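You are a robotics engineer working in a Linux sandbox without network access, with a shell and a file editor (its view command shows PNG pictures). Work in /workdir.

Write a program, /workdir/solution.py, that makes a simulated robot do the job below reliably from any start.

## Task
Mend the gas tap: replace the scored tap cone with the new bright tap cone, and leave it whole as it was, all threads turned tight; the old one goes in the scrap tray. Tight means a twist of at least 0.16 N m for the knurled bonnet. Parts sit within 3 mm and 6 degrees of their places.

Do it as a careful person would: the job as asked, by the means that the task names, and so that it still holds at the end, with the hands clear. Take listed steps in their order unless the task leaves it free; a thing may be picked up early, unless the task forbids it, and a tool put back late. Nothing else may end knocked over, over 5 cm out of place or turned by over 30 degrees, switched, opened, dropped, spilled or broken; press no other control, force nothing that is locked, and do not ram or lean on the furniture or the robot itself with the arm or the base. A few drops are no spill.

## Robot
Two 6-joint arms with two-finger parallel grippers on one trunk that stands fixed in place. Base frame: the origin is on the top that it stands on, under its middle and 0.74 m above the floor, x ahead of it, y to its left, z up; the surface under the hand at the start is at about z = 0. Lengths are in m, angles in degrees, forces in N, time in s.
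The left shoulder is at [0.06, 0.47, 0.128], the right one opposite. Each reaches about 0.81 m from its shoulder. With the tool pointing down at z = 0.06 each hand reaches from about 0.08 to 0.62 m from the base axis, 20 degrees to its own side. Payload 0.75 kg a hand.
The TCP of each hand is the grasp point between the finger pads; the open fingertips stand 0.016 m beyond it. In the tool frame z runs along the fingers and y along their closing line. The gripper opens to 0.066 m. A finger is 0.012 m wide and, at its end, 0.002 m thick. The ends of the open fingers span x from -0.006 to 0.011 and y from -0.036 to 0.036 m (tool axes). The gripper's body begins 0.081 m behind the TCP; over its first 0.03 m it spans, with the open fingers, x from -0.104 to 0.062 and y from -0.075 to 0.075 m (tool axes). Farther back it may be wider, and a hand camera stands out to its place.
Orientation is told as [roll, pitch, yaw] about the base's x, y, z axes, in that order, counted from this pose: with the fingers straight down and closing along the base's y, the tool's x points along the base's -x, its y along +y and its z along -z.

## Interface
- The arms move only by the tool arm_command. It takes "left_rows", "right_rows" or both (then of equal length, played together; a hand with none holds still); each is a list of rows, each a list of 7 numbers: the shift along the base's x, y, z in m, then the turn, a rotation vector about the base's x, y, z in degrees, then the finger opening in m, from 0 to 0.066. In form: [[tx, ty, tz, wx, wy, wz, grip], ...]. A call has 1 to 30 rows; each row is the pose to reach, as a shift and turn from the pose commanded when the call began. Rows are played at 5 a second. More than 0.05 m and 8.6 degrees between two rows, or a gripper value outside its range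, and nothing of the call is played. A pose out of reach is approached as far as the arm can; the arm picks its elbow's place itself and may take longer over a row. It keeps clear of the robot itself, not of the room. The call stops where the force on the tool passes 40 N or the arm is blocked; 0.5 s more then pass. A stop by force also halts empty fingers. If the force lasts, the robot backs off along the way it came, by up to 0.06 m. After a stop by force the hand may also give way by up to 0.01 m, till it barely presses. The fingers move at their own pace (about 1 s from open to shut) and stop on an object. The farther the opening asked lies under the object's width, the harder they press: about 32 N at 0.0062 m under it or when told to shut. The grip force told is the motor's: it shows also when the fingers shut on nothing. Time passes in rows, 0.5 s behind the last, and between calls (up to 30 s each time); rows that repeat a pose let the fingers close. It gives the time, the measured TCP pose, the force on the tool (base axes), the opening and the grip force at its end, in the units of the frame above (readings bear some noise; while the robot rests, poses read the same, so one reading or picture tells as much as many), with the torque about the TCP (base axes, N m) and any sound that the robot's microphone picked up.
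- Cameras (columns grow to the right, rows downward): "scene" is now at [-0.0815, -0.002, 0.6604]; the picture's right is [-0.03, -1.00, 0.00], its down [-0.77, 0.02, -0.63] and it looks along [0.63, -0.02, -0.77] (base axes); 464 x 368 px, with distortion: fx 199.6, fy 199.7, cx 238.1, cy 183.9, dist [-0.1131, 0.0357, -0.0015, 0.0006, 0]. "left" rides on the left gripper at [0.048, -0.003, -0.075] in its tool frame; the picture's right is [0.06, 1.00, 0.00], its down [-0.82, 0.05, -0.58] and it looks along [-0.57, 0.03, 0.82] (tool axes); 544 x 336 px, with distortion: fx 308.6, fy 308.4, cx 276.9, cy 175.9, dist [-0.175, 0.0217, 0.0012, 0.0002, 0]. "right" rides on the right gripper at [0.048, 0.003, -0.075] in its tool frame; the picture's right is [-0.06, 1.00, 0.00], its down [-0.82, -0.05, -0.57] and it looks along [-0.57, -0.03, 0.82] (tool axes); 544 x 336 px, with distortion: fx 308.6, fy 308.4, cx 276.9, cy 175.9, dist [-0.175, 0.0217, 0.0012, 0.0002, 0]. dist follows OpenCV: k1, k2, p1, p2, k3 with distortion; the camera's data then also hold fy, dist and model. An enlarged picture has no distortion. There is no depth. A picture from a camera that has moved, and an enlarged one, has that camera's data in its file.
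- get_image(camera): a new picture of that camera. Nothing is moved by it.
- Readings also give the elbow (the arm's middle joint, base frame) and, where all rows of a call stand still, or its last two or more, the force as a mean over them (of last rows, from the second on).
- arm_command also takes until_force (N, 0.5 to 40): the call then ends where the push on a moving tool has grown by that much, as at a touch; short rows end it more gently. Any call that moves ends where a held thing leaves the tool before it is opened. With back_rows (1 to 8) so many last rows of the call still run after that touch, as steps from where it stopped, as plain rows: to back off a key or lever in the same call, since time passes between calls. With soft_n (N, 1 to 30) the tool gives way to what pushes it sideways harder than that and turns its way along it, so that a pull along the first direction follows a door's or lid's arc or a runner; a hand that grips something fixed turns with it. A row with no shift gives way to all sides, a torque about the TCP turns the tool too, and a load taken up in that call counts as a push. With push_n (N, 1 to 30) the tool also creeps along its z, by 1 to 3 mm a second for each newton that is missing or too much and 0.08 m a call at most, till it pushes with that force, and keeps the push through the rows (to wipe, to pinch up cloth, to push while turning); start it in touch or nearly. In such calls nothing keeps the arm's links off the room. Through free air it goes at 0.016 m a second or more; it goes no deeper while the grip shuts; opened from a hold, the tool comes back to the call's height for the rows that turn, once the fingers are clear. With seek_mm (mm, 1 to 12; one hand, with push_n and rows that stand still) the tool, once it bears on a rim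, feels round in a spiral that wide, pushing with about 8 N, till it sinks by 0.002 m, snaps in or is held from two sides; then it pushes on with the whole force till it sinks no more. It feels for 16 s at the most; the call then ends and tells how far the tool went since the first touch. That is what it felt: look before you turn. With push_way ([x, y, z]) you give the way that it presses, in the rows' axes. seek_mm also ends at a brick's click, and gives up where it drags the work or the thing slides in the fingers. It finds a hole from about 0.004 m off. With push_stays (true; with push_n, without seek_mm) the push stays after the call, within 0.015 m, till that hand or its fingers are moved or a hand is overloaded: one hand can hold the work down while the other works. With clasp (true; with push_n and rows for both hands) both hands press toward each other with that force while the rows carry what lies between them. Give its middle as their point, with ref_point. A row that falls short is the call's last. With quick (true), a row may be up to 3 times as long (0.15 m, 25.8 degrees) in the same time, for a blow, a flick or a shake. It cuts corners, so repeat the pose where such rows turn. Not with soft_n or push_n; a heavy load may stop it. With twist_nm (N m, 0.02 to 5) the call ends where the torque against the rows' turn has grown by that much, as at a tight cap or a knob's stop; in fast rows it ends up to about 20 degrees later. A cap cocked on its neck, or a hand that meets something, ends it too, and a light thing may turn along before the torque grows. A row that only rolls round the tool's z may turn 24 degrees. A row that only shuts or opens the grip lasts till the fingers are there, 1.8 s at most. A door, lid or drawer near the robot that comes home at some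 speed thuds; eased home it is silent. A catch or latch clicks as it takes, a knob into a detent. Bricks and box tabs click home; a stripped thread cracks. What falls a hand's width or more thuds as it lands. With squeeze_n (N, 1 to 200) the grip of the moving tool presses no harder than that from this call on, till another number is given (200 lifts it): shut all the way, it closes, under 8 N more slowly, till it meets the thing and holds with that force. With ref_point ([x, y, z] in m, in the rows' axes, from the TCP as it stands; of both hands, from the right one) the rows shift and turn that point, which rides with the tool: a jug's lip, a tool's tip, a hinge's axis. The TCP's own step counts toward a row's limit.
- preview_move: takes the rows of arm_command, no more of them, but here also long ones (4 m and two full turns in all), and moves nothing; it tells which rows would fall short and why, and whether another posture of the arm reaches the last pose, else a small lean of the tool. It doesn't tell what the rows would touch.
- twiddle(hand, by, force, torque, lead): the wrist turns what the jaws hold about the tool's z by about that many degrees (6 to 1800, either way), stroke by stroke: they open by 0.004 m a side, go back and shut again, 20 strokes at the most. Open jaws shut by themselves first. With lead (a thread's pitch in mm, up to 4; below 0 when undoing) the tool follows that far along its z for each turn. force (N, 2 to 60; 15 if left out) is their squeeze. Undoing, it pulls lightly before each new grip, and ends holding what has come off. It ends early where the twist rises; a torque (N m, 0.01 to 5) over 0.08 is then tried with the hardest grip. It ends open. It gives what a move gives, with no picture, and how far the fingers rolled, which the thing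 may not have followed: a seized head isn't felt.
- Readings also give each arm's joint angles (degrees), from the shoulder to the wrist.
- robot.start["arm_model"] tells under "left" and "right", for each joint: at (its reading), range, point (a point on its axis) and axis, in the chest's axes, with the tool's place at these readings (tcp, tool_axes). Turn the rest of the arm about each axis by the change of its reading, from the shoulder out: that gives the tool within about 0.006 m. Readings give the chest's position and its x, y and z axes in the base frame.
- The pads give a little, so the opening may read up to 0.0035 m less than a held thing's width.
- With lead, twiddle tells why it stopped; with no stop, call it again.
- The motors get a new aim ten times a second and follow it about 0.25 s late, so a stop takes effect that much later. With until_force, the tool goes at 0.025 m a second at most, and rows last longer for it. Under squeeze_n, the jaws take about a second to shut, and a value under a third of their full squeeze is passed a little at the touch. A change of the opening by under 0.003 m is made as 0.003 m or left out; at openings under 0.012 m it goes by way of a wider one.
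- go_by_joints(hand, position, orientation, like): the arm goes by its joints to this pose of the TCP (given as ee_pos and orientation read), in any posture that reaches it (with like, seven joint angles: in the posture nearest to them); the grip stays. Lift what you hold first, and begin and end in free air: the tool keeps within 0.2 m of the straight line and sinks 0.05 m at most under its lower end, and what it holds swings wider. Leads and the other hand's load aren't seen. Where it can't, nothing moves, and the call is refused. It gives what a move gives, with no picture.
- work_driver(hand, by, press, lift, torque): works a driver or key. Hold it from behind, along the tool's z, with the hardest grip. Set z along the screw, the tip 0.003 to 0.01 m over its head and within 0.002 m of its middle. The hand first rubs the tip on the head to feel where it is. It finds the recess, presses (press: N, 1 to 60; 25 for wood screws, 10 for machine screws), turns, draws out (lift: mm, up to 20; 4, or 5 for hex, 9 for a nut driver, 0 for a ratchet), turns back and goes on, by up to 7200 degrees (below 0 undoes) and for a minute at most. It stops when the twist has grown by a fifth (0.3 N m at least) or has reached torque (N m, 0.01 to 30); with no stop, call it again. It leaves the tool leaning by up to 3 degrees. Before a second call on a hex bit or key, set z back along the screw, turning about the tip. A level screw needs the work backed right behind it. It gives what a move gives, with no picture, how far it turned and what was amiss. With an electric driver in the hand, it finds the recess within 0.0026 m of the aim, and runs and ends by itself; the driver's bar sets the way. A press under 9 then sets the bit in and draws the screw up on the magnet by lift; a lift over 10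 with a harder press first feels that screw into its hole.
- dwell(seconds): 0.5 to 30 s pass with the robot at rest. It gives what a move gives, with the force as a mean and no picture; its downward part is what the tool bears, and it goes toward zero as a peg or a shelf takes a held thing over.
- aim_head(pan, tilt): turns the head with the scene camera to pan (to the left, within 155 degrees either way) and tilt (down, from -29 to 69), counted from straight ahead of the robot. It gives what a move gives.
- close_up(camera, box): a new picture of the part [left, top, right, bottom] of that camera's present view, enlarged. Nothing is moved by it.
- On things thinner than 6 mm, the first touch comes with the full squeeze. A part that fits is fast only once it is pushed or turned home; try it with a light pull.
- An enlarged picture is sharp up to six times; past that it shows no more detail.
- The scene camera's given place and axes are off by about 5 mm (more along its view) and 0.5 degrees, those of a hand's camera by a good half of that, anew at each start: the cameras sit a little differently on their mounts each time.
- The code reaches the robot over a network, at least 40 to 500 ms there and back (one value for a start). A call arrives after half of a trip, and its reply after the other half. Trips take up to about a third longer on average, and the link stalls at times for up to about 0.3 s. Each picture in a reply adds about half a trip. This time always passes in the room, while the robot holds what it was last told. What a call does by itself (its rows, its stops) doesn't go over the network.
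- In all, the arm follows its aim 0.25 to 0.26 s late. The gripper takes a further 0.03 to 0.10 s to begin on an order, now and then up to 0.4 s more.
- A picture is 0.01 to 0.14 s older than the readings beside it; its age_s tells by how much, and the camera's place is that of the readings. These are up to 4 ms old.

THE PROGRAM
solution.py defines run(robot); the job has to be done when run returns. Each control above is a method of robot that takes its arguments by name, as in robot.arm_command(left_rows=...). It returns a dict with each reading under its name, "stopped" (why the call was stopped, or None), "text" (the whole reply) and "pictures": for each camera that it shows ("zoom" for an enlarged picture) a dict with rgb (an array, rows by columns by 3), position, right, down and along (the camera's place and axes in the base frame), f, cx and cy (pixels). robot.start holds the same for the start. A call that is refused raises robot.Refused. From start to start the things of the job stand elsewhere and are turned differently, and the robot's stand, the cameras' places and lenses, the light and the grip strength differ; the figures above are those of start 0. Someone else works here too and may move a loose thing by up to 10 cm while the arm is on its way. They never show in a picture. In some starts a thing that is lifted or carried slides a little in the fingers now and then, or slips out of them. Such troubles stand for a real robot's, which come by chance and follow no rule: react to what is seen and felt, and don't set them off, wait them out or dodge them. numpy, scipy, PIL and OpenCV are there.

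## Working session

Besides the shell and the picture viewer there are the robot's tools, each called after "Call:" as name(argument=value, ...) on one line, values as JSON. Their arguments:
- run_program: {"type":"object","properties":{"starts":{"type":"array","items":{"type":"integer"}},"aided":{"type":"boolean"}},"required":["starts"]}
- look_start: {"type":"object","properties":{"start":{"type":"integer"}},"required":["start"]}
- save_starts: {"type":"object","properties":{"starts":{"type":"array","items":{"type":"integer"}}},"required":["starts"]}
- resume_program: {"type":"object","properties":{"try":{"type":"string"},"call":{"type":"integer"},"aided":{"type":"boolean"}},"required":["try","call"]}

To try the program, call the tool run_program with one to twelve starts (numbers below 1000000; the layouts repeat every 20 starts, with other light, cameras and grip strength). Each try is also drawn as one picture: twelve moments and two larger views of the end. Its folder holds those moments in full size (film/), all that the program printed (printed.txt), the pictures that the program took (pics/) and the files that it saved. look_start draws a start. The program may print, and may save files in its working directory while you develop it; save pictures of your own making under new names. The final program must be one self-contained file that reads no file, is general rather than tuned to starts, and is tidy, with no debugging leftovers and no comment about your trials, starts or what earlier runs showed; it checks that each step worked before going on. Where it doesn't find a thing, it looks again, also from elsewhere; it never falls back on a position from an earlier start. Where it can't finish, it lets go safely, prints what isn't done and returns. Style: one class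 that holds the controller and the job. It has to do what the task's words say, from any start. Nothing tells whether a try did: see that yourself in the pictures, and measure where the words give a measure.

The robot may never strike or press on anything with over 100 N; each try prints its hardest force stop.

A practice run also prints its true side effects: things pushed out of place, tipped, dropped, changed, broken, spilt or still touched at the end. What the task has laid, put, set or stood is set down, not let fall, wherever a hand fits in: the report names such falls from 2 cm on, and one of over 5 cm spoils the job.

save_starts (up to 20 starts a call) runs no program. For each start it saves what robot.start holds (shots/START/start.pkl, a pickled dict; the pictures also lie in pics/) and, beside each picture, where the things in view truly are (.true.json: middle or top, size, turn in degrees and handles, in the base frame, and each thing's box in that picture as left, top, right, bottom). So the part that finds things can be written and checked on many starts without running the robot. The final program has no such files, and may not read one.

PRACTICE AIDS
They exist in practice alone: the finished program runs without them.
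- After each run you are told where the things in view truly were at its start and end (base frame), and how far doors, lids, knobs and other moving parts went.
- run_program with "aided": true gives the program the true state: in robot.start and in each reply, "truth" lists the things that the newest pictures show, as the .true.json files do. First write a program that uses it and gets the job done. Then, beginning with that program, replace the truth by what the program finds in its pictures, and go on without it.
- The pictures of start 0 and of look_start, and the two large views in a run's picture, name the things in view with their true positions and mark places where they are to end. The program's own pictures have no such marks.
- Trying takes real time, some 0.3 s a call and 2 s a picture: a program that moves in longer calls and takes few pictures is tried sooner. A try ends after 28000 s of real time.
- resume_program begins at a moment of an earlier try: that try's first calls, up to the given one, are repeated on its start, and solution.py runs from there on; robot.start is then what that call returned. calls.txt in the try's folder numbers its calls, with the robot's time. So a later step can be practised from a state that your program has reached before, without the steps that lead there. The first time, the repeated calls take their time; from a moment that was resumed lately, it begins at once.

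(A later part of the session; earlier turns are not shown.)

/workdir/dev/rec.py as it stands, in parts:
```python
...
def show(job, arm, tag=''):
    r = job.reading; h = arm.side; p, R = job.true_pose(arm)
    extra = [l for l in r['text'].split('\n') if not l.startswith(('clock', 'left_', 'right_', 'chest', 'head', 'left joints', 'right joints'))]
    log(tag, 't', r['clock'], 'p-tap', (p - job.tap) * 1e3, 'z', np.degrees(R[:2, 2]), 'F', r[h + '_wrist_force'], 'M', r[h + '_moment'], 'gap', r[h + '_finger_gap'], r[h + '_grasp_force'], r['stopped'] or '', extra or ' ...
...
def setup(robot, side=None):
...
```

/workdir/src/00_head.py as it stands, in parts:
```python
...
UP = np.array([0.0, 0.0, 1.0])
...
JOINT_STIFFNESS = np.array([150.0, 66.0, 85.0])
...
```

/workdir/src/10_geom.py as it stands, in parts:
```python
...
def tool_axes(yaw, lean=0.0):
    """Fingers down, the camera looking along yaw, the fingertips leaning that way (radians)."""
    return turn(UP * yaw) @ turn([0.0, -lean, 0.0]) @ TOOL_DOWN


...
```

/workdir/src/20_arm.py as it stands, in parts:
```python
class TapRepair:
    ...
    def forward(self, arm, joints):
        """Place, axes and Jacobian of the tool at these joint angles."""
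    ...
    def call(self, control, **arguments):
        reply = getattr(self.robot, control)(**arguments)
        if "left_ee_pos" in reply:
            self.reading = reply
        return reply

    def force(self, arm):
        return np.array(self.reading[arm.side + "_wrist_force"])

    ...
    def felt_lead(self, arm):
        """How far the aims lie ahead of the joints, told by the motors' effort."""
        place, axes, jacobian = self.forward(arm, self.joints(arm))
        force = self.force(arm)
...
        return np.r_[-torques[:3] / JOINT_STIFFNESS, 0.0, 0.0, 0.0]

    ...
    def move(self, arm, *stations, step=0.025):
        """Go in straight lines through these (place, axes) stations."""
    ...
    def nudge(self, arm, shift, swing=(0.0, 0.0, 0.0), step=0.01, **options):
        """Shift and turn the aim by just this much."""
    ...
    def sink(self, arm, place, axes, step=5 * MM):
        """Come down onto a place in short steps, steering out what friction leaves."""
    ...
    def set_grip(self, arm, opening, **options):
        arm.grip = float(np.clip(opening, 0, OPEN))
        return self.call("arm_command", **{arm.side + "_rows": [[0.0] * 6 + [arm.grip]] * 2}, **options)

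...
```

View /tmp/m.png

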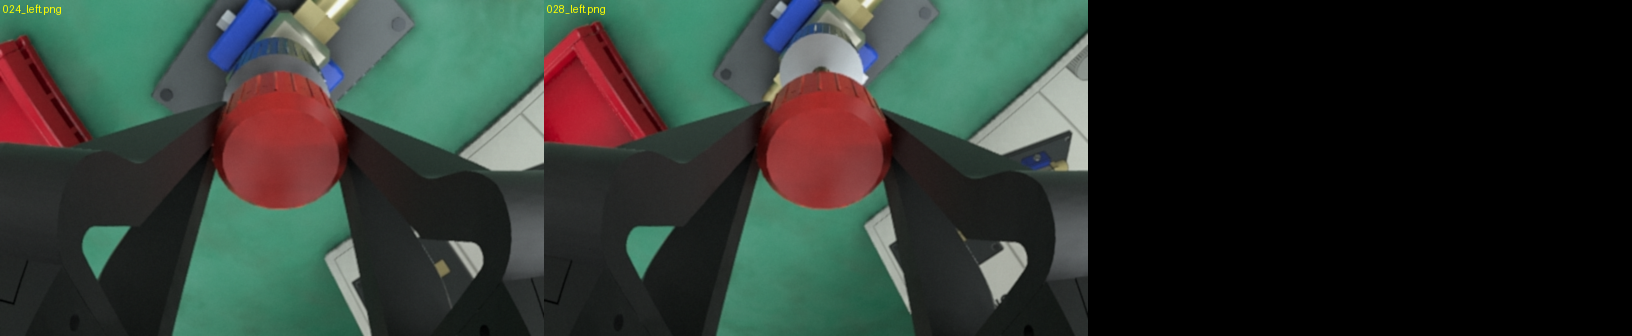

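```bash
cd /workdir && ls && ls dev src runs | head -80 && cat src/00_head.py src/10_geom.py
```

```text
__pycache__
dev
last.sh
mk.sh
mont.py
pics
runs
shots
solution.py
src
start0
tab.py
dev:
cal.pkl
e1.py
e2.py
e3.py
e4.py
e5.py
e6.py
errfit.py
fing.py
fit0.py
geo.py
idplot.py
idtab.py
kin.py
lib0.py
rec.py
showid.py

runs:
002_start1
003_start0
004_start0
005_start10
005_start16
005_start2
005_start9
006_start9
007_start0
007_start1
008_start0
008_start1
009_start0
010_start8

src:
00_head.py
10_geom.py
20_arm.py
"""Mend a gas tap: strip it, change the cone and build it up again."""
import math
from types import SimpleNamespace

import cv2
import numpy as np
from scipy.spatial.transform import Rotation

MM = 1e-3
UP = np.array([0.0, 0.0, 1.0])
TOOL_DOWN = np.diag([-1.0, 1.0, -1.0])
JOINTS = [0, 1, 3, 4, 5, 6]
OPEN = 0.066

# How far each joint stays behind its aim through friction, and how stiff the big ones are.
JOINT_PLAY = np.radians([0.08, 0.95, 0.55, 0.03, 0.1, 0.05])
JOINT_STIFFNESS = np.array([150.0, 66.0, 85.0])

# Spread of an arm's unknown errors: joint zeros, camera shift, camera turn, place of its foot.
ARM_SPREAD = np.r_[np.radians([1.5, 1.0, 1.0, 3.0, 3.0, 3.0]), [3 * MM, 2.5 * MM, 4 * MM],
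                   np.radians([0.3] * 3), [8 * MM] * 2]
# What these leave unexplained in a single view: shift and turn of the tool.
VIEW_SPREAD = np.r_[[0.3 * MM] * 3, np.radians([0.05] * 3)]

# Colour mixes that grow outward across an edge; ANY takes a change of any kind.
ANY = (0.0, 0.0, 0.0)
BRIGHTER = (0.5, 0.5, 0.5)
DARKER = (-0.5, -0.5, -0.5)
GREENER = (-1.0, 2.0, -1.0)

PLATE = (50 * MM, 75 * MM, 8 * MM)


def turn(vector):
    """Rotation matrix of a rotation vector in radians."""
    return cv2.Rodrigues(np.asarray(vector, float))[0]


def turn_vector(matrix):
    return Rotation.from_matrix(matrix).as_rotvec()


def unit(vector):
    vector = np.asarray(vector, float)
    return vector / np.maximum(np.linalg.norm(vector, axis=-1, keepdims=True), 1e-12)


def tool_axes(yaw, lean=0.0):
    """Fingers down, the camera looking along yaw, the fingertips leaning that way (radians)."""
    return turn(UP * yaw) @ turn([0.0, -lean, 0.0]) @ TOOL_DOWN


def make_view(picture):
    left, _, right = np.linalg.svd(np.column_stack([picture[k] for k in ("right", "down", "along")]))
    return SimpleNamespace(
        origin=np.array(picture["position"], float), axes=left @ right,
        focal=np.array([picture["f"], picture.get("fy", picture["f"])], float),
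        centre=np.array([picture["cx"], picture["cy"]], float),
        dist=np.array(picture.get("dist", np.zeros(5)), float),
        image=cv2.GaussianBlur(np.asarray(picture["rgb"], np.float32), (0, 0), 0.8),
        size=np.array(picture["rgb"].shape[1::-1]))


def project(view, points, pose=None):
    origin, axes = pose or (view.origin, view.axes)
    local = (np.asarray(points) - origin) @ axes
    depth = np.maximum(local[..., 2], 1e-3)
    x, y = local[..., 0] / depth, local[..., 1] / depth
    k1, k2, p1, p2, k3 = view.dist
    r2 = np.minimum(x * x + y * y, 2.5)
    gain = 1 + r2 * (k1 + r2 * (k2 + r2 * k3))
    bent = np.stack([x * gain + 2 * p1 * x * y + p2 * (r2 + 2 * x * x),
                     y * gain + p1 * (r2 + 2 * y * y) + 2 * p2 * x * y], -1)
    return view.centre + view.focal * bent


def rays(view, pixels):
    pixels = np.asarray(pixels, float)
    flat = ((pixels - view.centre) / view.focal).reshape(-1, 1, 2)
    flat = cv2.undistortPoints(flat, np.eye(3), view.dist).reshape(pixels.shape)
    return unit(np.concatenate([flat, np.ones_like(flat[..., :1])], -1) @ view.axes.T)


def on_level(view, pixels, height):
    """Where the rays through these pixels meet a level plane."""
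    way = rays(view, pixels)
    return view.origin + way * (height - view.origin[2]) / np.minimum(way[..., 2:], -1e-3)


def in_picture(view, pixels, margin=0):
    return ((pixels >= margin) & (pixels <= view.size - 1 - margin)).all(-1)


def sample(image, pixels):
    flat = np.float32(pixels).reshape(-1, 2)
    rows = np.resize(flat, (len(flat) // 1000 + 1, 1000, 2))
    values = cv2.remap(image, rows, None, cv2.INTER_LINEAR, borderMode=cv2.BORDER_REPLICATE)
    return values.reshape((-1,) + image.shape[2:])[:len(flat)].reshape(pixels.shape[:-1] + image.shape[2:])


# An edge model is an array [n, 4, 3]: point, tangent, outward direction and colour mix.

def edge_points(points, tangents, outward, colour):
    return np.stack(np.broadcast_arrays(points, tangents, np.asarray(outward, float), np.asarray(colour, float)), 1)


def edge_line(start, end, outward, colour, count):
    start, end = np.asarray(start, float), np.asarray(end, float)
    share = (np.arange(count)[:, None] + 0.5) / count
    return edge_points(start + share * (end - start), unit(end - start), outward, colour)


def edge_circle(centre, radius, colour, count):
    angle = np.arange(count) * 2 * math.pi / count
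    outward = np.c_[np.cos(angle), np.sin(angle), np.zeros(count)]
    return edge_points(np.asarray(centre) + radius * outward, np.cross(UP, outward), outward, colour)


def placed(edges, origin, axes):
    edges = edges.copy()
    edges[:, :3] = edges[:, :3] @ axes.T
    edges[:, 0] += origin
    return edges


def behind_box(eye, points, low, high):
    way = points - eye
    way = np.where(np.abs(way) < 1e-9, 1e-9, way)
    a, b = (np.asarray(low) - eye) / way, (np.asarray(high) - eye) / way
    enter, leave = np.minimum(a, b).max(1), np.maximum(a, b).min(1)
    return (enter < leave) & (enter < 0.995) & (leave > 0)


def edge_normals(view, edges, pose):
    pixels = project(view, edges[:, 0], pose)
    along = unit(project(view, edges[:, 0] + 1e-4 * edges[:, 1], pose) - pixels)
    normals = np.c_[-along[:, 1], along[:, 0]]
    outward = project(view, edges[:, 0] + 1e-4 * edges[:, 2], pose) - pixels
    return pixels, normals * np.where((outward * normals).sum(1) < 0, -1, 1)[:, None]


def edge_strength(step, colours):
    """How well colour steps [..., n, 3] agree with the colour mixes [n, 3] of their edges."""
    return np.where(colours.any(-1), (step * colours).sum(-1), np.linalg.norm(step, axis=-1))


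def find_edges(view, pixels, normals, colours, reach):
    """Offsets along the normals to the best edge within reach, and whether there is one."""
    offsets = np.arange(-reach - 1.5, reach + 1.6, 0.5)
    profile = sample(view.image, pixels + offsets[:, None, None] * normals)
    strength = edge_strength(profile[2:] - profile[:-2], colours)
    offsets, middle = offsets[2:-2], strength[1:-1]
    peaks = np.where((middle >= strength[:-2]) & (middle >= strength[2:]), np.maximum(middle, 0), 0)
    best = np.argmax(np.sqrt(peaks) * np.exp(-0.5 * (offsets / reach) ** 2)[:, None], 0)
    column = np.arange(len(pixels))
    before, peak, after = (strength[best + k, column] for k in range(3))
    fine = 0.25 * (before - after) / np.minimum(before - 2 * peak + after, -1e-6)
    return offsets[best] + np.clip(fine, -0.5, 0.5), peaks[best, column] > 2.5


def align(view, edges_at, pose_at, start, information, reaches):
    """Fit a model's edges to a picture.

    For a parameter vector, pose_at gives the camera's pose in the model's frame; edges_at gives
    the edges that show from such a pose. start and information are the prior.
    """
    state = np.array(start, float)
    for reach in reaches:
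        pose = pose_at(state)
        edges = edges_at(pose)
        pixels, normals = edge_normals(view, edges, pose)
        shown = in_picture(view, pixels, 3)
        if shown.sum() < 8:
            return SimpleNamespace(state=state, information=information, support=0.0, count=0, pose=pose)
        edges, pixels, normals = edges[shown], pixels[shown], normals[shown]
        offsets, found = find_edges(view, pixels, normals, edges[:, 3], reach)
        slopes = np.column_stack([((project(view, edges[:, 0], pose_at(state + step)) - pixels) * normals).sum(1)
                                  for step in 1e-5 * np.eye(len(state))]) / 1e-5
        change = np.zeros(len(state))
        for width in (reach, reach / 2, reach / 3, reach / 4, reach / 4):
            misses = offsets - slopes @ change
            weights = found / (1 + (misses / width) ** 2) ** 2 / max(1.0, reach / 2) ** 2
            total = information + slopes.T @ (weights[:, None] * slopes)
            change = np.linalg.solve(total, slopes.T @ (weights * offsets) + information @ (start - state))
        state = state + change
    good = found & (np.abs(offsets - slopes @ change) < 1.0)
    return SimpleNamespace(state=state, information=total, support=good.mean(), count=int(good.sum()),
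                           pose=pose_at(state), edges=edges, good=good)


def best_shift(view, edges, pose, shifts, width):
    """Scores of the model shifted by each of these vectors: how much of it lies on edges."""
    _, normals = edge_normals(view, edges, pose)
    pixels = project(view, edges[None, :, 0] + shifts[:, None], pose)
    step = sample(view.image, pixels + width * normals) - sample(view.image, pixels - width * normals)
    return (np.tanh(edge_strength(step, edges[:, 3]) / 40) * in_picture(view, pixels)).mean(1)


def grid(*spans, step):
    axes = [np.arange(-round(span / step), round(span / step) + 1) * step for span in spans]
    return np.stack(np.meshgrid(*axes, indexing="ij"), -1).reshape(-1, len(spans))


def finger_edges():
    """Outline of the open fingers in the tool frame."""
    edges = []
    for side in (-1, 1):
        mirror = MM * np.array([1, side, 1])
        edges += [edge_line(mirror * (7.0, 32.6, 16), mirror * (0.1, 32.6, 16), UP, BRIGHTER, 8),
                  edge_line(mirror * (-1.35, 32.6, 16), mirror * (-16.8, 36.5, -31.6), (-1, 0, 0), BRIGHTER, 14),
                  edge_line(mirror * (8.43, 34.6, 16), mirror * (14.76, 46.0, -13.4), (1, 0, 1), BRIGHTER, 14)]
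    return np.concatenate(edges)


def behind_fingers(view, pixels, gap):
    """Whether the fingers, at this opening, cover these pixels of a hand camera's view."""
    covered = np.zeros(len(pixels), bool)
    corners = MM * np.array([(10, -1.5, 17), (-3, -1.5, 17), (10, 3.5, 17), (-19, 2, -32), (24, 2, -40),
                             (22, 20, -30), (-19, 30, -32), (22, 45, -45)]) + (0, gap / 2, 0)
    for side in (-1, 1):
        hull = cv2.convexHull(np.float32(project(view, corners * (1, side, 1), view.in_tool)))
        covered |= np.array([cv2.pointPolygonTest(hull, (float(u), float(v)), False) >= 0 for u, v in pixels], bool)
    return covered
```

```bash
cd /workdir && cat src/20_arm.py && cat dev/rec.py && cat dev/e6.py && cat mk.sh last.sh mont.py tab.py
```

```text
class TapRepair:
    """The controller of both arms and the job."""

    def __init__(self, robot):
        self.robot = robot
        self.reading = robot.start
        self.arms = {side: self.make_arm(side) for side in ("left", "right")}
        self.tap = None
        self.tap_axes = np.eye(3)

    # ---------------------------------------------------------------- kinematics

    def make_arm(self, side):
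        model = self.robot.start["arm_model"][side]
        chest = np.array(self.reading["chest position"])
        chest_axes = np.array(self.reading["chest axes"]).T

        def rows(key):
            return np.array([model[key][k] for k in JOINTS], float)

        return SimpleNamespace(
            side=side, zero=np.radians(rows("at")), limits=np.radians(rows("range")),
            points=chest + rows("point") @ chest_axes.T, axes=unit(rows("axis") @ chest_axes.T),
            tcp=chest + chest_axes @ model["tcp"],
            tool=Rotation.from_matrix(chest_axes @ np.array(model["tool_axes"]).T).as_matrix(),
            errors=np.zeros(len(ARM_SPREAD)), certainty=np.diag(ARM_SPREAD ** -2.0),
            lead=np.zeros(6), grip=float(np.clip(self.reading[side + "_finger_gap"], 0, OPEN)), held=None)

    def forward(self, arm, joints):
        """Place, axes and Jacobian of the tool at these joint angles."""
        rotation, shift, axes, points = np.eye(3), np.zeros(3), [], []
        for axis, point, angle in zip(arm.axes, arm.points, joints - arm.zero):
            axes.append(rotation @ axis)
            points.append(rotation @ point + shift)
            step = turn(axis * angle)
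            shift = shift + rotation @ (point - step @ point)
            rotation = rotation @ step
        place = rotation @ arm.tcp + shift
        return place, rotation @ arm.tool, np.vstack([np.cross(axes, place - points).T, np.transpose(axes)])

    def inverse(self, arm, place, axes, joints):
        """Joint angles for a tool pose, near the given ones, and by how much they miss it."""
        for _ in range(40):
            now, now_axes, jacobian = self.forward(arm, joints)
            miss = np.r_[place - now, turn_vector(axes @ now_axes.T)]
            if np.abs(miss).max() < 1e-6:
                break
            step = np.linalg.solve(jacobian.T @ jacobian + 1e-6 * np.eye(6), jacobian.T @ miss)
            joints = np.clip(joints + step * min(1.0, 0.3 / np.abs(step).max()), *arm.limits.T)
        return joints, np.linalg.norm(miss)

    def read_pose(self, arm):
        axes = Rotation.from_euler("xyz", self.reading[arm.side + "_orientation"], degrees=True).as_matrix()
        return np.array(self.reading[arm.side + "_ee_pos"]), axes @ TOOL_DOWN

    def joints(self, arm):
        """The joint readings, sharpened by the reading of the pose."""
        told = np.radians(np.array(self.reading[arm.side + "_joint angles"])[JOINTS])
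        return self.inverse(arm, *self.read_pose(arm), told)[0]

    def true_pose(self, arm, joints=None, errors=None):
        errors = arm.errors if errors is None else errors
        place, axes, _ = self.forward(arm, (self.joints(arm) if joints is None else joints) + errors[:6])
        return place + np.r_[errors[12:14], 0.0], axes

    def joints_for(self, arm, place, axes, near):
        joints, miss = self.inverse(arm, place - np.r_[arm.errors[12:14], 0.0], axes, near + arm.errors[:6])
        return joints - arm.errors[:6], miss

    # ---------------------------------------------------------------- moving

    def call(self, control, **arguments):
        reply = getattr(self.robot, control)(**arguments)
        if "left_ee_pos" in reply:
            self.reading = reply
        return reply

    def force(self, arm):
        return np.array(self.reading[arm.side + "_wrist_force"])

    def gap(self, arm):
        return self.reading[arm.side + "_finger_gap"]

    def felt_lead(self, arm):
        """How far the aims lie ahead of the joints, told by the motors' effort."""
        place, axes, jacobian = self.forward(arm, self.joints(arm))
        force = self.force(arm)
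        torques = jacobian.T @ np.r_[force, np.cross(-0.2 * axes[:, 2], force)]
        return np.r_[-torques[:3] / JOINT_STIFFNESS, 0.0, 0.0, 0.0]

    def follow(self, arm, poses, **options):
        """Play true tool poses as rows, aiming ahead of each joint by its friction."""
        begin = joints = self.joints(arm)
        lead = arm.lead
        aim, aim_axes, _ = self.forward(arm, joints + lead)
        rows = []
        for place, axes in poses:
            goal, miss = self.joints_for(arm, place, axes, joints)
            if miss > 5 * MM:
                raise RuntimeError(f"a place is out of the {arm.side} arm's reach")
            share = np.tanh((goal - joints) / (0.15 * JOINT_PLAY))
            lead = lead + np.abs(share) * (np.sign(share) * JOINT_PLAY - lead)
            joints = goal
            row, row_axes, _ = self.forward(arm, joints + lead)
            rows.append(np.r_[row - aim, np.degrees(turn_vector(row_axes @ aim_axes.T)), arm.grip].tolist())
        reply = self.call("arm_command", **{arm.side + "_rows": rows}, **options)
        if reply["stopped"]:
            arm.lead = self.felt_lead(arm)
        else:
            arm.lead = np.clip(joints + lead - self.joints(arm), -JOINT_PLAY, JOINT_PLAY)
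        return reply["stopped"]

    def move(self, arm, *stations, step=0.025):
        """Go in straight lines through these (place, axes) stations."""
        place, axes = self.true_pose(arm)
        poses = []
        for goal, goal_axes in stations:
            shift, swing = goal - place, turn_vector(goal_axes @ axes.T)
            count = max(1, math.ceil(np.linalg.norm(shift) / step), math.ceil(np.linalg.norm(swing) / 0.09))
            poses += [(place + shift * k / count, turn(swing * k / count) @ axes) for k in range(1, count + 1)]
            place, axes = goal, goal_axes
        for first in range(0, len(poses), 28):
            stopped = self.follow(arm, poses[first:first + 28])
            if stopped:
                return stopped
        return None

    def nudge(self, arm, shift, swing=(0.0, 0.0, 0.0), step=0.01, **options):
        """Shift and turn the aim by just this much."""
        count = int(np.clip(math.ceil(np.linalg.norm(shift) / step), 1, 30))
        before = self.joints(arm)
        asked = np.linalg.lstsq(self.forward(arm, before)[2], np.r_[shift, swing], rcond=None)[0]
        rows = [np.r_[np.r_[shift, np.degrees(swing)] * k / count, arm.grip].tolist() for k in range(1, count + 1)]
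        reply = self.call("arm_command", **{arm.side + "_rows": rows}, **options)
        arm.lead = self.felt_lead(arm) if reply["stopped"] else arm.lead + asked - (self.joints(arm) - before)
        return reply["stopped"]

    def sink(self, arm, place, axes, step=5 * MM):
        """Come down onto a place in short steps, steering out what friction leaves."""
        for _ in range(40):
            now, now_axes = self.true_pose(arm)
            miss = place - now
            if miss[2] > -0.7 * MM:
                return
            miss[:2] *= 0.8
            miss[2] = max(miss[2], min(-step, miss[2] / 3))
            self.nudge(arm, miss, 0.5 * turn_vector(axes @ now_axes.T))

    def set_grip(self, arm, opening, **options):
        arm.grip = float(np.clip(opening, 0, OPEN))
        return self.call("arm_command", **{arm.side + "_rows": [[0.0] * 6 + [arm.grip]] * 2}, **options)

    # ---------------------------------------------------------------- hand cameras

    def camera_in_tool(self, view, errors):
        origin, axes = view.told_in_tool
        return origin + errors[6:9], turn(errors[9:12]) @ axes

    def camera_pose(self, arm, view, errors):
        place, axes = self.true_pose(arm, view.joints, errors)
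        origin, camera_axes = self.camera_in_tool(view, errors)
        return place + axes @ origin, axes @ camera_axes

    def place_view(self, arm, view):
        view.in_tool = self.camera_in_tool(view, arm.errors)
        view.origin, view.axes = self.camera_pose(arm, view, arm.errors)
        return view

    def look(self, arm, box=None):
        """A picture from the arm's camera, with the camera's true pose."""
        if box is None:
            view = make_view(self.call("get_image", camera=arm.side)["pictures"][arm.side])
        else:
            view = make_view(self.call("close_up", camera=arm.side, box=box)["pictures"]["zoom"])
        view.joints, view.gap = self.joints(arm), self.gap(arm)
        place, axes = self.read_pose(arm)
        view.told_in_tool = axes.T @ (view.origin - place), axes.T @ view.axes
        return self.place_view(arm, view)

    def calibrate_fingers(self, arm, view):
        """Learn from the open fingers where the camera sits on the hand."""
        edges, shifts = finger_edges(), grid(9 * MM, 7 * MM, 12 * MM, step=MM)
        guess = arm.errors.copy()
        guess[6:9] -= shifts[np.argmax(best_shift(view, edges, view.in_tool, shifts, 3))]
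        rough = align(view, lambda pose: edges, lambda errors: self.camera_in_tool(view, errors),
                      guess, arm.certainty, (4, 3))
        fit = align(view, lambda pose: edges, lambda errors: self.camera_in_tool(view, errors),
                    rough.state, arm.certainty, (2, 2))
        if fit.support > 0.8:
            arm.errors, arm.certainty = fit.state, fit.information
        return fit

    def tap_hides(self, eye, points):
        return (behind_box(eye, points, (-22 * MM, -22 * MM, 0.03), (22 * MM, 22 * MM, self.stack_top + 3 * MM))
                | behind_box(eye, points, (-50 * MM, -30 * MM, 9 * MM), (50 * MM, 30 * MM, 42 * MM))
                | behind_box(eye, points, (-15 * MM, -64 * MM, 9 * MM), (15 * MM, 64 * MM, 42 * MM)))

    stack_top = 0.138

    def plate_edges(self, eye):
        """The edges of the tap's plate that show from this place, in the tap's frame."""
        half, edges = np.array(PLATE) * (1, 1, 0), []
        for outward in np.array([(1, 0, 0), (-1, 0, 0), (0, 1, 0), (0, -1, 0)], float):
            middle, side = outward * half, np.cross(UP, outward) * half
            middle[2] = 0.0 if (eye - middle) @ outward > 0 else PLATE[2]
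            edges.append(edge_line(middle - side, middle + side, outward, GREENER, round(np.linalg.norm(side) / (2 * MM))))
        for x, y in ((1, 1), (1, -1), (-1, 1), (-1, -1)):
            edges.append(edge_circle((41 * MM * x, 66 * MM * y, PLATE[2] + 0.8 * MM), 4.5 * MM, BRIGHTER, 10))
        edges = np.concatenate(edges)
        return edges[~self.tap_hides(eye, edges[:, 0])]

    def in_tap(self, pose):
        return self.tap_axes.T @ (pose[0] - self.tap), self.tap_axes.T @ pose[1]

    def plate_votes(self, view, pose, reach):
        """For each shift of the picture within reach, how well its colours fit the plate and its clamp."""
        red, green, blue = np.moveaxis(view.image, 2, 0) + 5
        mat = np.float32((green > 1.25 * red) & (green > 1.05 * blue))
        clamp = np.float32((blue > 1.5 * red) & (blue > 1.3 * green))
        grey = (1 - mat) * (1 - clamp) * (red < 1.2 * green)
        around = grid(66 * MM, 90 * MM, 0, step=4 * MM) + 4 * MM * UP
        around = around[~self.tap_hides(pose[0], around)]
        inside = (np.abs(around[:, :2]) < PLATE[:2]).all(1)
        jaws = np.concatenate([grid(2 * MM, 20 * MM, 0, step=2 * MM) + (30 * MM * side, 0, 30 * MM) for side in (-1, 1)])
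        votes = 0
        for points, fits, weight in ((around[inside], grey - mat, 1), (around[~inside], mat - grey, 1), (jaws, clamp, 2)):
            pixels = np.round(project(view, points, pose)).astype(int)
            pixels = pixels[in_picture(view, pixels)]
            marks = np.zeros(mat.shape, np.float32)
            np.add.at(marks, (pixels[:, 1], pixels[:, 0]), weight)
            votes = votes + cv2.matchTemplate(np.pad(np.float32(fits), reach), marks, cv2.TM_CCORR)
        return votes

    def calibrate_arm(self, arm, view, search=False):
        """Learn the arm's errors from a view of the plate."""
        count = len(arm.errors)
        start = np.r_[arm.errors, np.zeros(6)]
        information = np.diag(np.r_[np.zeros(count), VIEW_SPREAD ** -2.0])
        information[:count, :count] = arm.certainty
        place = self.true_pose(arm, view.joints)[0]

        def pose_at(state):
            origin, axes = self.camera_pose(arm, view, state[:count])
            swing = turn(state[-3:])
            return self.in_tap((place + swing @ (origin - place) + state[-6:-3], swing @ axes))

        def edges_at(pose):
            edges = self.plate_edges(pose[0])
            return edges[~behind_fingers(view, project(view, edges[:, 0], pose), view.gap)]

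        if search:
            origin, axes = pose_at(start)
            tries = []
            for roll in np.radians([-6, -3, 0, 3, 6]):
                pose = origin, turn(UP * roll) @ axes
                _, score, _, spot = cv2.minMaxLoc(self.plate_votes(view, pose, 50))
                tries.append((score, pose, np.array(spot) - 50))
            _, pose, shift = max(tries, key=lambda entry: entry[0])
            corners = np.array(PLATE) * [(1, 1, 1), (1, -1, 1), (-1, 1, 1), (-1, -1, 1)]
            seen = project(view, corners, pose) + shift
            slopes = np.column_stack([(project(view, corners, pose_at(start + step)) - project(view, corners, (origin, axes))).ravel()
                                      for step in 1e-5 * np.eye(len(start))]) / 1e-5
            misses = (seen - project(view, corners, (origin, axes))).ravel()
            start = start + np.linalg.solve(information + slopes.T @ slopes / 9, slopes.T @ misses / 9)
        fit = align(view, edges_at, pose_at, start, information, (8, 8, 6, 4, 3, 2, 2) if search else (6, 4, 3, 2, 2))
        if fit.support > 0.6 and fit.count > 40:
            arm.errors = fit.state[:count]
            arm.certainty = np.linalg.inv(np.linalg.inv(fit.information)[:count, :count])
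            self.place_view(arm, view)
        return fit


# ---- development only
import pickle, sys, traceback
np.set_printoptions(suppress=True, linewidth=200, precision=2)
class Rec:
    def __init__(s, robot):
        s.r = robot; s.start = robot.start; s.Refused = robot.Refused; s.log = [('start', {}, s.strip(robot.start))]
    def strip(s, r):
        r = dict(r); r['pictures'] = {k: {a: b for a, b in p.items() if a != 'rgb'} for k, p in r['pictures'].items()}; return r
    def __getattr__(s, name):
        def f(**k):
            r = getattr(s.r, name)(**k); s.log.append((name, k, s.strip(r))); return r
        return f
LOG = []
def log(*a): LOG.append(' '.join(str(x) for x in a))
def truth(job, name, r=None):
    for t in (r or job.reading).get('truth', []):
        if t['name'] == name and 'centre' in t: return np.array(t['centre'])
def show(job, arm, tag=''):
    r = job.reading; h = arm.side; p, R = job.true_pose(arm)
    extra = [l for l in r['text'].split('\n') if not l.startswith(('clock', 'left_', 'right_', 'chest', 'head', 'left joints', 'right joints'))]
    log(tag, 't', r['clock'], 'p-tap', (p - job.tap) * 1e3, 'z', np.degrees(R[:2, 2]), 'F', r[h + '_wrist_force'], 'M', r[h + '_moment'], 'gap', r[h + '_finger_gap'], r[h + '_grasp_force'], r['stopped'] or '', extra or '')
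def run(robot):
    rec = Rec(robot)
    try: experiment(rec)
    except Exception: log(traceback.format_exc()); print(traceback.format_exc()[-600:])
    finally:
        if type(robot).__name__ != 'Replay':
            pickle.dump(rec.log, open('calls.pkl', 'wb')); open('log.txt', 'w').write('\n'.join(LOG) + '\n')
def setup(robot, side=None):
    job = TapRepair(robot); job.tap = truth(job, 'tap knob') * [1, 1, 0]
    side = side or ('left' if job.tap[1] >= 0 else 'right')
    for a in job.arms.values():
        s = 1 if a.side == 'left' else -1
        job.move(a, (np.array([0.22, 0.3 * s, 0.26]), tool_axes(0)))
    arm = job.arms[side]; d = job.tap - arm.points[1]; yaw = math.atan2(d[1], d[0]); s = 1 if side == 'left' else -1
    job.move(arm, (np.array([0.2, 0.28 * s, 0.22]), tool_axes(yaw)))
    f = job.calibrate_fingers(arm, job.look(arm)); log('fingers', f.support, arm.errors[6:9] * 1e3)
    for k, (dy, back, z) in enumerate([(0, .09, .2), (50, .08, .19), (-30, .08, .19), (0, .09, .13), (0, .05, .18)]):
        y = yaw + s * math.radians(dy)
        job.move(arm, (job.tap - back * np.array([math.cos(y), math.sin(y), 0]) + z * UP, tool_axes(y)))
        v = job.look(arm); p0 = job.true_pose(arm)[0]; f = job.calibrate_arm(arm, v, k == 0)
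        log('cal', round(f.support, 2), f.count, 'dp', (job.true_pose(arm)[0] - p0) * 1e3, 'dq', np.degrees(arm.errors[:6]), arm.errors[6:9] * 1e3, arm.errors[12:] * 1e3, 'view', f.state[-6:-3] * 1e3, np.degrees(f.state[-3:]))
    return job, arm, yaw
def zoom(job, arm, P, half):
    v = job.look(arm) if not hasattr(arm, 'v0') else arm.v0
    arm.v0 = v; v.joints = job.joints(arm); job.place_view(arm, v)
    u = project(v, P); c = np.clip(u, (half * 1.62, half), (544 - half * 1.62, 336 - half))
    return job.look(arm, [int(c[0] - half * 1.62), int(c[1] - half), int(c[0] + half * 1.62), int(c[1] + half)])
VIEWS = []
def keep(tag, v):
    VIEWS.append((tag, dict(vars(v), image=np.uint8(np.clip(v.image + .5, 0, 255))))); pickle.dump(VIEWS, open('views.pkl', 'wb'))
def grab(job, arm, P, R, tag, opening=OPEN, **k):
    arm.grip = opening
    job.move(arm, (P + 0.03 * UP, R)); job.sink(arm, P, R); show(job, arm, tag + ' at')
    job.set_grip(arm, 0, **k); show(job, arm, tag + ' shut')
def put(job, arm, P, R, tag):
    p, _ = job.true_pose(arm)
    job.move(arm, (np.r_[P[:2], p[2]], R), (P + 0.03 * UP, R)); job.sink(arm, P + 0.006 * UP, R)
    for i in range(5): job.nudge(arm, -0.003 * UP); show(job, arm, tag + ' down')
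    job.set_grip(arm, OPEN); show(job, arm, tag + ' open'); arm.lead = job.felt_lead(arm)
    job.move(arm, (job.true_pose(arm)[0] + 0.06 * UP, R))
def experiment(robot):
    job, arm, yaw = setup(robot); R = tool_axes(yaw); T = job.tap; u = np.array([math.cos(yaw), math.sin(yaw), 0])
    grab(job, arm, T + 0.135 * UP + 0.002 * u, R, 'knob')
    keep('knob grip', job.look(arm))
    for i in range(14):
        job.nudge(arm, 0.01 * UP); show(job, arm, 'pull')
        if job.true_pose(arm)[0][2] > 0.16: break
    keep('knob held', job.look(arm))
    put(job, arm, np.array([0.17, 0.12, 0.019]), R, 'knob')
    keep('knob parked', job.look(arm))
    job.move(arm, (np.array([0.17, 0.12, 0.2]), R), (T + 0.16 * UP - 0.03 * u, R))
    keep('spindle top', zoom(job, arm, T + 0.11 * UP, 90))
    grab(job, arm, T + 0.1 * UP + 0.001 * u, R, 'bonnet')
    keep('bonnet grip', job.look(arm))
    job.call('twiddle', hand=arm.side, by=-360, force=30, lead=-1.5); show(job, arm, 'twiddle')
    keep('bonnet after', job.look(arm))
#!/bin/bash
cd /workdir; cat src/*.py dev/rec.py "$@" > solution.py; python3 -m py_compile solution.py
#!/bin/bash
# last.sh START -> newest run folder of that start
ls -d /workdir/runs/*_start$1 | sort | tail -1
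import sys
from PIL import Image, ImageDraw
def mont(files,cols,out,scale=1.0,crop=None):
    ims=[Image.open(f).convert('RGB') for f in files]
    if crop: ims=[i.crop(crop) for i in ims]
    ims=[i.resize((int(i.width*scale),int(i.height*scale)),Image.LANCZOS) for i in ims]
    w=max(i.width for i in ims);h=max(i.height for i in ims)
    W=Image.new('RGB',(w*cols,h*((len(ims)+cols-1)//cols)))
    d=ImageDraw.Draw(W)
    for k,i in enumerate(ims):
        W.paste(i,(w*(k%cols),h*(k//cols)))
        d.text((w*(k%cols)+3,h*(k//cols)+3),files[k].split('/')[-1],fill=(255,255,0))
    W.save(out)
if __name__=='__main__':
    mont(sys.argv[3:],int(sys.argv[1]),'/tmp/m.png',float(sys.argv[2]))
import json,pickle,glob
for s in range(20):
    th={}
    for f in glob.glob(f'shots/{s}/pics/*.true.json'):
        for t in json.load(open(f))['things']:
            if 'centre' in t: th[t['name']]=t
    st=pickle.load(open(f'shots/{s}/start.pkl','rb'))
    print(s, st['head pan, tilt'], st['left_ee_pos'], st['right_ee_pos'], st['left_orientation'],st['chest position'])
    for n,t in sorted(th.items()): print('    ',n,t['centre'],t['size'],t['yaw'],t['tilt'])
```

```bash
cd /workdir && cat runs/010_start8/log.txt | cut -c1-220 && ls runs/010_start8 runs/010_start8/pics && cat runs/010_start8/calls.txt | cut -c1-150 | tail -50
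```

```text
fingers 0.9861111111111112 [-1.67 -0.43 -0.9 ]
cal 1.0 114 dp [-1.13  5.15  0.93] dq [-0.64 -0.1  -0.    1.06  1.19  1.39] [-1.67 -0.42 -0.91] [0.52 1.08] view [0. 0. 0.] [-0.  0.  0.]
cal 0.91 132 dp [ 0.88 -0.32  0.11] dq [-0.79 -0.08 -0.05  1.15  1.33  1.18] [-1.76 -0.43 -0.98] [0.75 0.03] view [-0.01 -0.07 -0.02] [-0.    0.   -0.01]
cal 1.0 90 dp [ 0.2  -0.14 -0.09] dq [-0.7  -0.12  0.02  1.17  1.26  1.27] [-1.79 -0.49 -1.01] [1.55 0.33] view [ 0.12 -0.02 -0.05] [-0.   -0.01  0.01]
cal 0.99 109 dp [-0.03  0.34 -0.03] dq [-0.68 -0.21  0.16  1.21  1.16  1.28] [-1.79 -0.49 -1.01] [1.93 0.65] view [0.02 0.07 0.05] [ 0. -0.  0.]
cal 1.0 93 dp [-0.16 -0.09 -0.16] dq [-0.48 -0.19  0.15  1.16  1.14  1.51] [-1.76 -0.39 -0.99] [2.92 1.54] view [-0.11 -0.11 -0.09] [-0.01  0.01 -0.  ]
knob at t 23.0 p-tap [  2.43  -1.79 133.11] z [-0.5   0.72] F [6.9, -9.1, 2.6] M [0.11, 0.13, 0.01] gap 0.066 0.1  
knob shut t 24.4 p-tap [  1.12  -0.71 128.05] z [-0.82  0.99] F [-2.2, 0.9, 0.1] M [-0.15, -0.16, 0.02] gap 0.0347 25.0  
pull t 25.2 p-tap [  1.02  -0.3  136.54] z [-0.82  0.99] F [-3.2, 4.3, -4.0] M [-0.14, -0.1, -0.01] gap 0.0347 25.1  ['heard: pop']
pull t 26.0 p-tap [  1.53  -1.18 152.6 ] z [-0.47  0.51] F [-4.9, 5.4, -4.1] M [-0.11, -0.06, 0.0] gap 0.0347 24.8  
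pull t 26.7 p-tap [  1.34  -1.17 167.07] z [-0.17  0.11] F [-6.7, 8.2, -5.4] M [-0.11, -0.07, -0.02] gap 0.0347 25.0  
knob down t 34.9 p-tap [-210.28   70.03   21.9 ] z [0.13 0.14] F [-0.1, -1.6, 2.5] M [0.16, 0.01, -0.03] gap 0.0347 25.1  
knob down t 35.7 p-tap [-209.86   69.92   19.4 ] z [0.11 0.  ] F [-0.7, -2.0, 2.4] M [0.17, 0.04, 0.0] gap 0.0347 25.4  
knob down t 36.4 p-tap [-210.05   69.72   16.91] z [0.06 0.09] F [-0.2, -1.6, 3.2] M [0.15, 0.01, 0.0] gap 0.0347 25.0  
knob down t 37.2 p-tap [-210.14   69.72   16.61] z [0.06 0.09] F [-0.2, 1.7, 18.9] M [0.07, 0.35, -0.08] gap 0.0347 24.9  
knob down t 37.9 p-tap [-210.13   69.73   16.59] z [ 0.18 -0.08] F [-0.6, 5.2, 24.6] M [0.16, 0.42, -0.1] gap 0.0347 25.1  
knob open t 41.7 p-tap [-199.07   77.57   17.27] z [0.97 0.83] F [5.9, 16.7, 27.7] M [0.02, 0.63, -0.4] gap 0.0621 0.0  
Traceback (most recent call last):
  File "solution.py", line 521, in run
    try: experiment(rec)
         ~~~~~~~~~~^^^^^
  File "solution.py", line 567, in experiment
    put(job, arm, np.array([0.17, 0.12, 0.019]), R, 'knob')
    ~~~^^^^^^^^^^^^^^^^^^^^^^^^^^^^^^^^^^^^^^^^^^^^^^^^^^^^
  File "solution.py", line 558, in put
    job.move(arm, (job.true_pose(arm)[0] + 0.06 * UP, R))
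    ~~~~~~~~^^^^^^^^^^^^^^^^^^^^^^^^^^^^^^^^^^^^^^^^^^^^^
  File "solution.py", line 348, in move
    stopped = self.follow(arm, poses[first:first + 28])
  File "solution.py", line 331, in follow
    reply = self.call("arm_command", **{arm.side + "_rows": rows}, **options)
  File "solution.py", line 298, in call
    reply = getattr(self.robot, control)(**arguments)
  File "solution.py", line 508, in f
    r = getattr(s.r, name)(**k); s.log.append((name, k, s.strip(r))); return r
Refused: row 1 steps farther than a row can; nothing moved

runs/010_start8:
calls.pkl
calls.txt
film
film.png
log.txt
pics
printed.txt
solution.py
views.pkl

runs/010_start8/pics:
000_left.json
000_left.png
000_right.json
000_right.png
000_scene.json
000_scene.png
005_left.json
005_left.png
007_left.json
007_left.png
010_left.json
010_left.png
012_left.json
012_left.png
015_left.json
015_left.png
017_left.json
017_left.png
024_left.json
024_left.png
028_left.json
028_left.png
1 1.8 s arm_command
2 4.3 s arm_command
3 7.1 s arm_command
4 7.1 s get_image
5 9.6 s arm_command
6 9.7 s get_image
7 12.5 s arm_command
8 12.5 s get_image
9 16.4 s arm_command
10 16.4 s get_image
11 18.2 s arm_command
12 18.3 s get_image
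13 19.5 s arm_command
14 19.5 s get_image
15 20.8 s arm_command
16 21.5 s arm_command
17 22.3 s arm_command
18 23.0 s arm_command
19 24.4 s arm_command
20 24.4 s get_image
21 25.2 s arm_command
22 26.0 s arm_command
23 26.7 s arm_command
24 26.8 s get_image
25 30.2 s arm_command
26 31.1 s arm_command
27 31.9 s arm_command
28 32.6 s arm_command
29 33.4 s arm_command
30 34.2 s arm_command
31 34.9 s arm_command
32 35.7 s arm_command
33 36.4 s arm_command
34 37.2 s arm_command
35 37.9 s arm_command
36 41.7 s arm_command
```

View /workdir/start0/pics/000_scene.png

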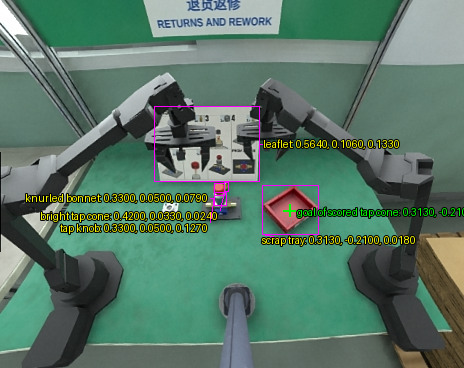

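```bash
cd /workdir && python3 - <<'E'
import re
s=open('src/20_arm.py').read()
s=s.replace('''        return np.r_[-torques[:3] / JOINT_STIFFNESS, 0.0, 0.0, 0.0]
''','''        return np.clip(np.r_[-torques[:3] / JOINT_STIFFNESS, 0.0, 0.0, 0.0], -1.2 * JOINT_PLAY, 1.2 * JOINT_PLAY)

    def relax(self, arm):
        """Draw the aim back to where the tool is, so that nothing moves it on."""
        joints = self.joints(arm)
        shift = -self.forward(arm, joints)[2] @ self.felt_lead(arm)
        self.nudge(arm, shift[:3], shift[3:], step=0.04)
        arm.lead = self.felt_lead(arm)
''')
open('src/20_arm.py','w').write(s)
E
cat > dev/e7.py <<'E'
def experiment(robot):
    job, arm, yaw = setup(robot); R = tool_axes(yaw); T = job.tap
    P = np.array([0.25, 0.1, 0.03])
    arm.grip = 0.02
    job.move(arm, (P + 0.15 * UP, R), (P + 0.02 * UP, R)); job.sink(arm, P - 0.008 * UP, R); show(job, arm, 'at')
    for i in range(16):
        job.nudge(arm, -0.001 * UP); show(job, arm, 'down')
        if job.force(arm)[2] > 25: break
    job.call('dwell', seconds=2); show(job, arm, 'dwell')
    for i in range(22):
        job.nudge(arm, 0.0015 * UP); show(job, arm, 'up')
    job.move(arm, (P + 0.02 * UP, R)); job.sink(arm, P - 0.004 * UP, R); show(job, arm, 'at')
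    job.nudge(arm, -0.03 * UP, step=0.002, until_force=3); show(job, arm, 'until 3')
    job.nudge(arm, 0 * UP); show(job, arm, 'still')
    job.move(arm, (P + 0.02 * UP, R)); job.sink(arm, P - 0.004 * UP, R); show(job, arm, 'at')
    job.nudge(arm, -0.03 * UP, step=0.001, until_force=6); show(job, arm, 'until 6')
    job.nudge(arm, 0 * UP); show(job, arm, 'still')
    job.move(arm, (P + 0.02 * UP, R)); job.sink(arm, P - 0.008 * UP, R); show(job, arm, 'at')
    for n in (2, 5, 15, 30, 2):
        job.call('arm_command', left_rows=[[0] * 6 + [arm.grip]] * 10, push_n=n); show(job, arm, 'push %d' % n)
        job.nudge(arm, 0 * UP); show(job, arm, 'still')
    job.move(arm, (P + 0.02 * UP, R)); job.sink(arm, P + 0 * UP, R); show(job, arm, 'at')
    job.relax(arm); show(job, arm, 'relaxed')
    job.set_grip(arm, 0); show(job, arm, 'shut')
E
./mk.sh dev/e7.py
```

```text
(no output)
```

Call:
run_program(starts=[8], aided=true)

```text
start 8: the program ran to its end; ended at 109 s after 108 calls; force stops 0; side effects: none; picture: runs/011_start8/film.png
truly, at the start (base frame, m): bright tap cone middle [0.444, 0.187, 0.024], turned 90.0 degrees; knurled bonnet middle [0.38, 0.05, 0.079], turned -90.0 degrees; tap knob middle [0.38, 0.05, 0.127], turned -90.0 degrees; scrap tray top [0.246, -0.146, 0.006], turned -117.0 degrees; scrap tray middle [0.246, -0.146, 0.018], turned -117.0 degrees; leaflet middle [0.632, 0.149, 0.133], turned -90.0 degrees
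truly, at the end (base frame, m): bright tap cone middle [0.444, 0.187, 0.024], turned 90.0 degrees; knurled bonnet middle [0.38, 0.05, 0.079], turned -90.0 degrees; tap knob middle [0.38, 0.05, 0.127], turned -90.0 degrees; scrap tray top [0.246, -0.146, 0.006], turned -117.0 degrees; scrap tray middle [0.246, -0.146, 0.018], turned -117.0 degrees; leaflet middle [0.632, 0.149, 0.133], turned -90.0 degrees
```

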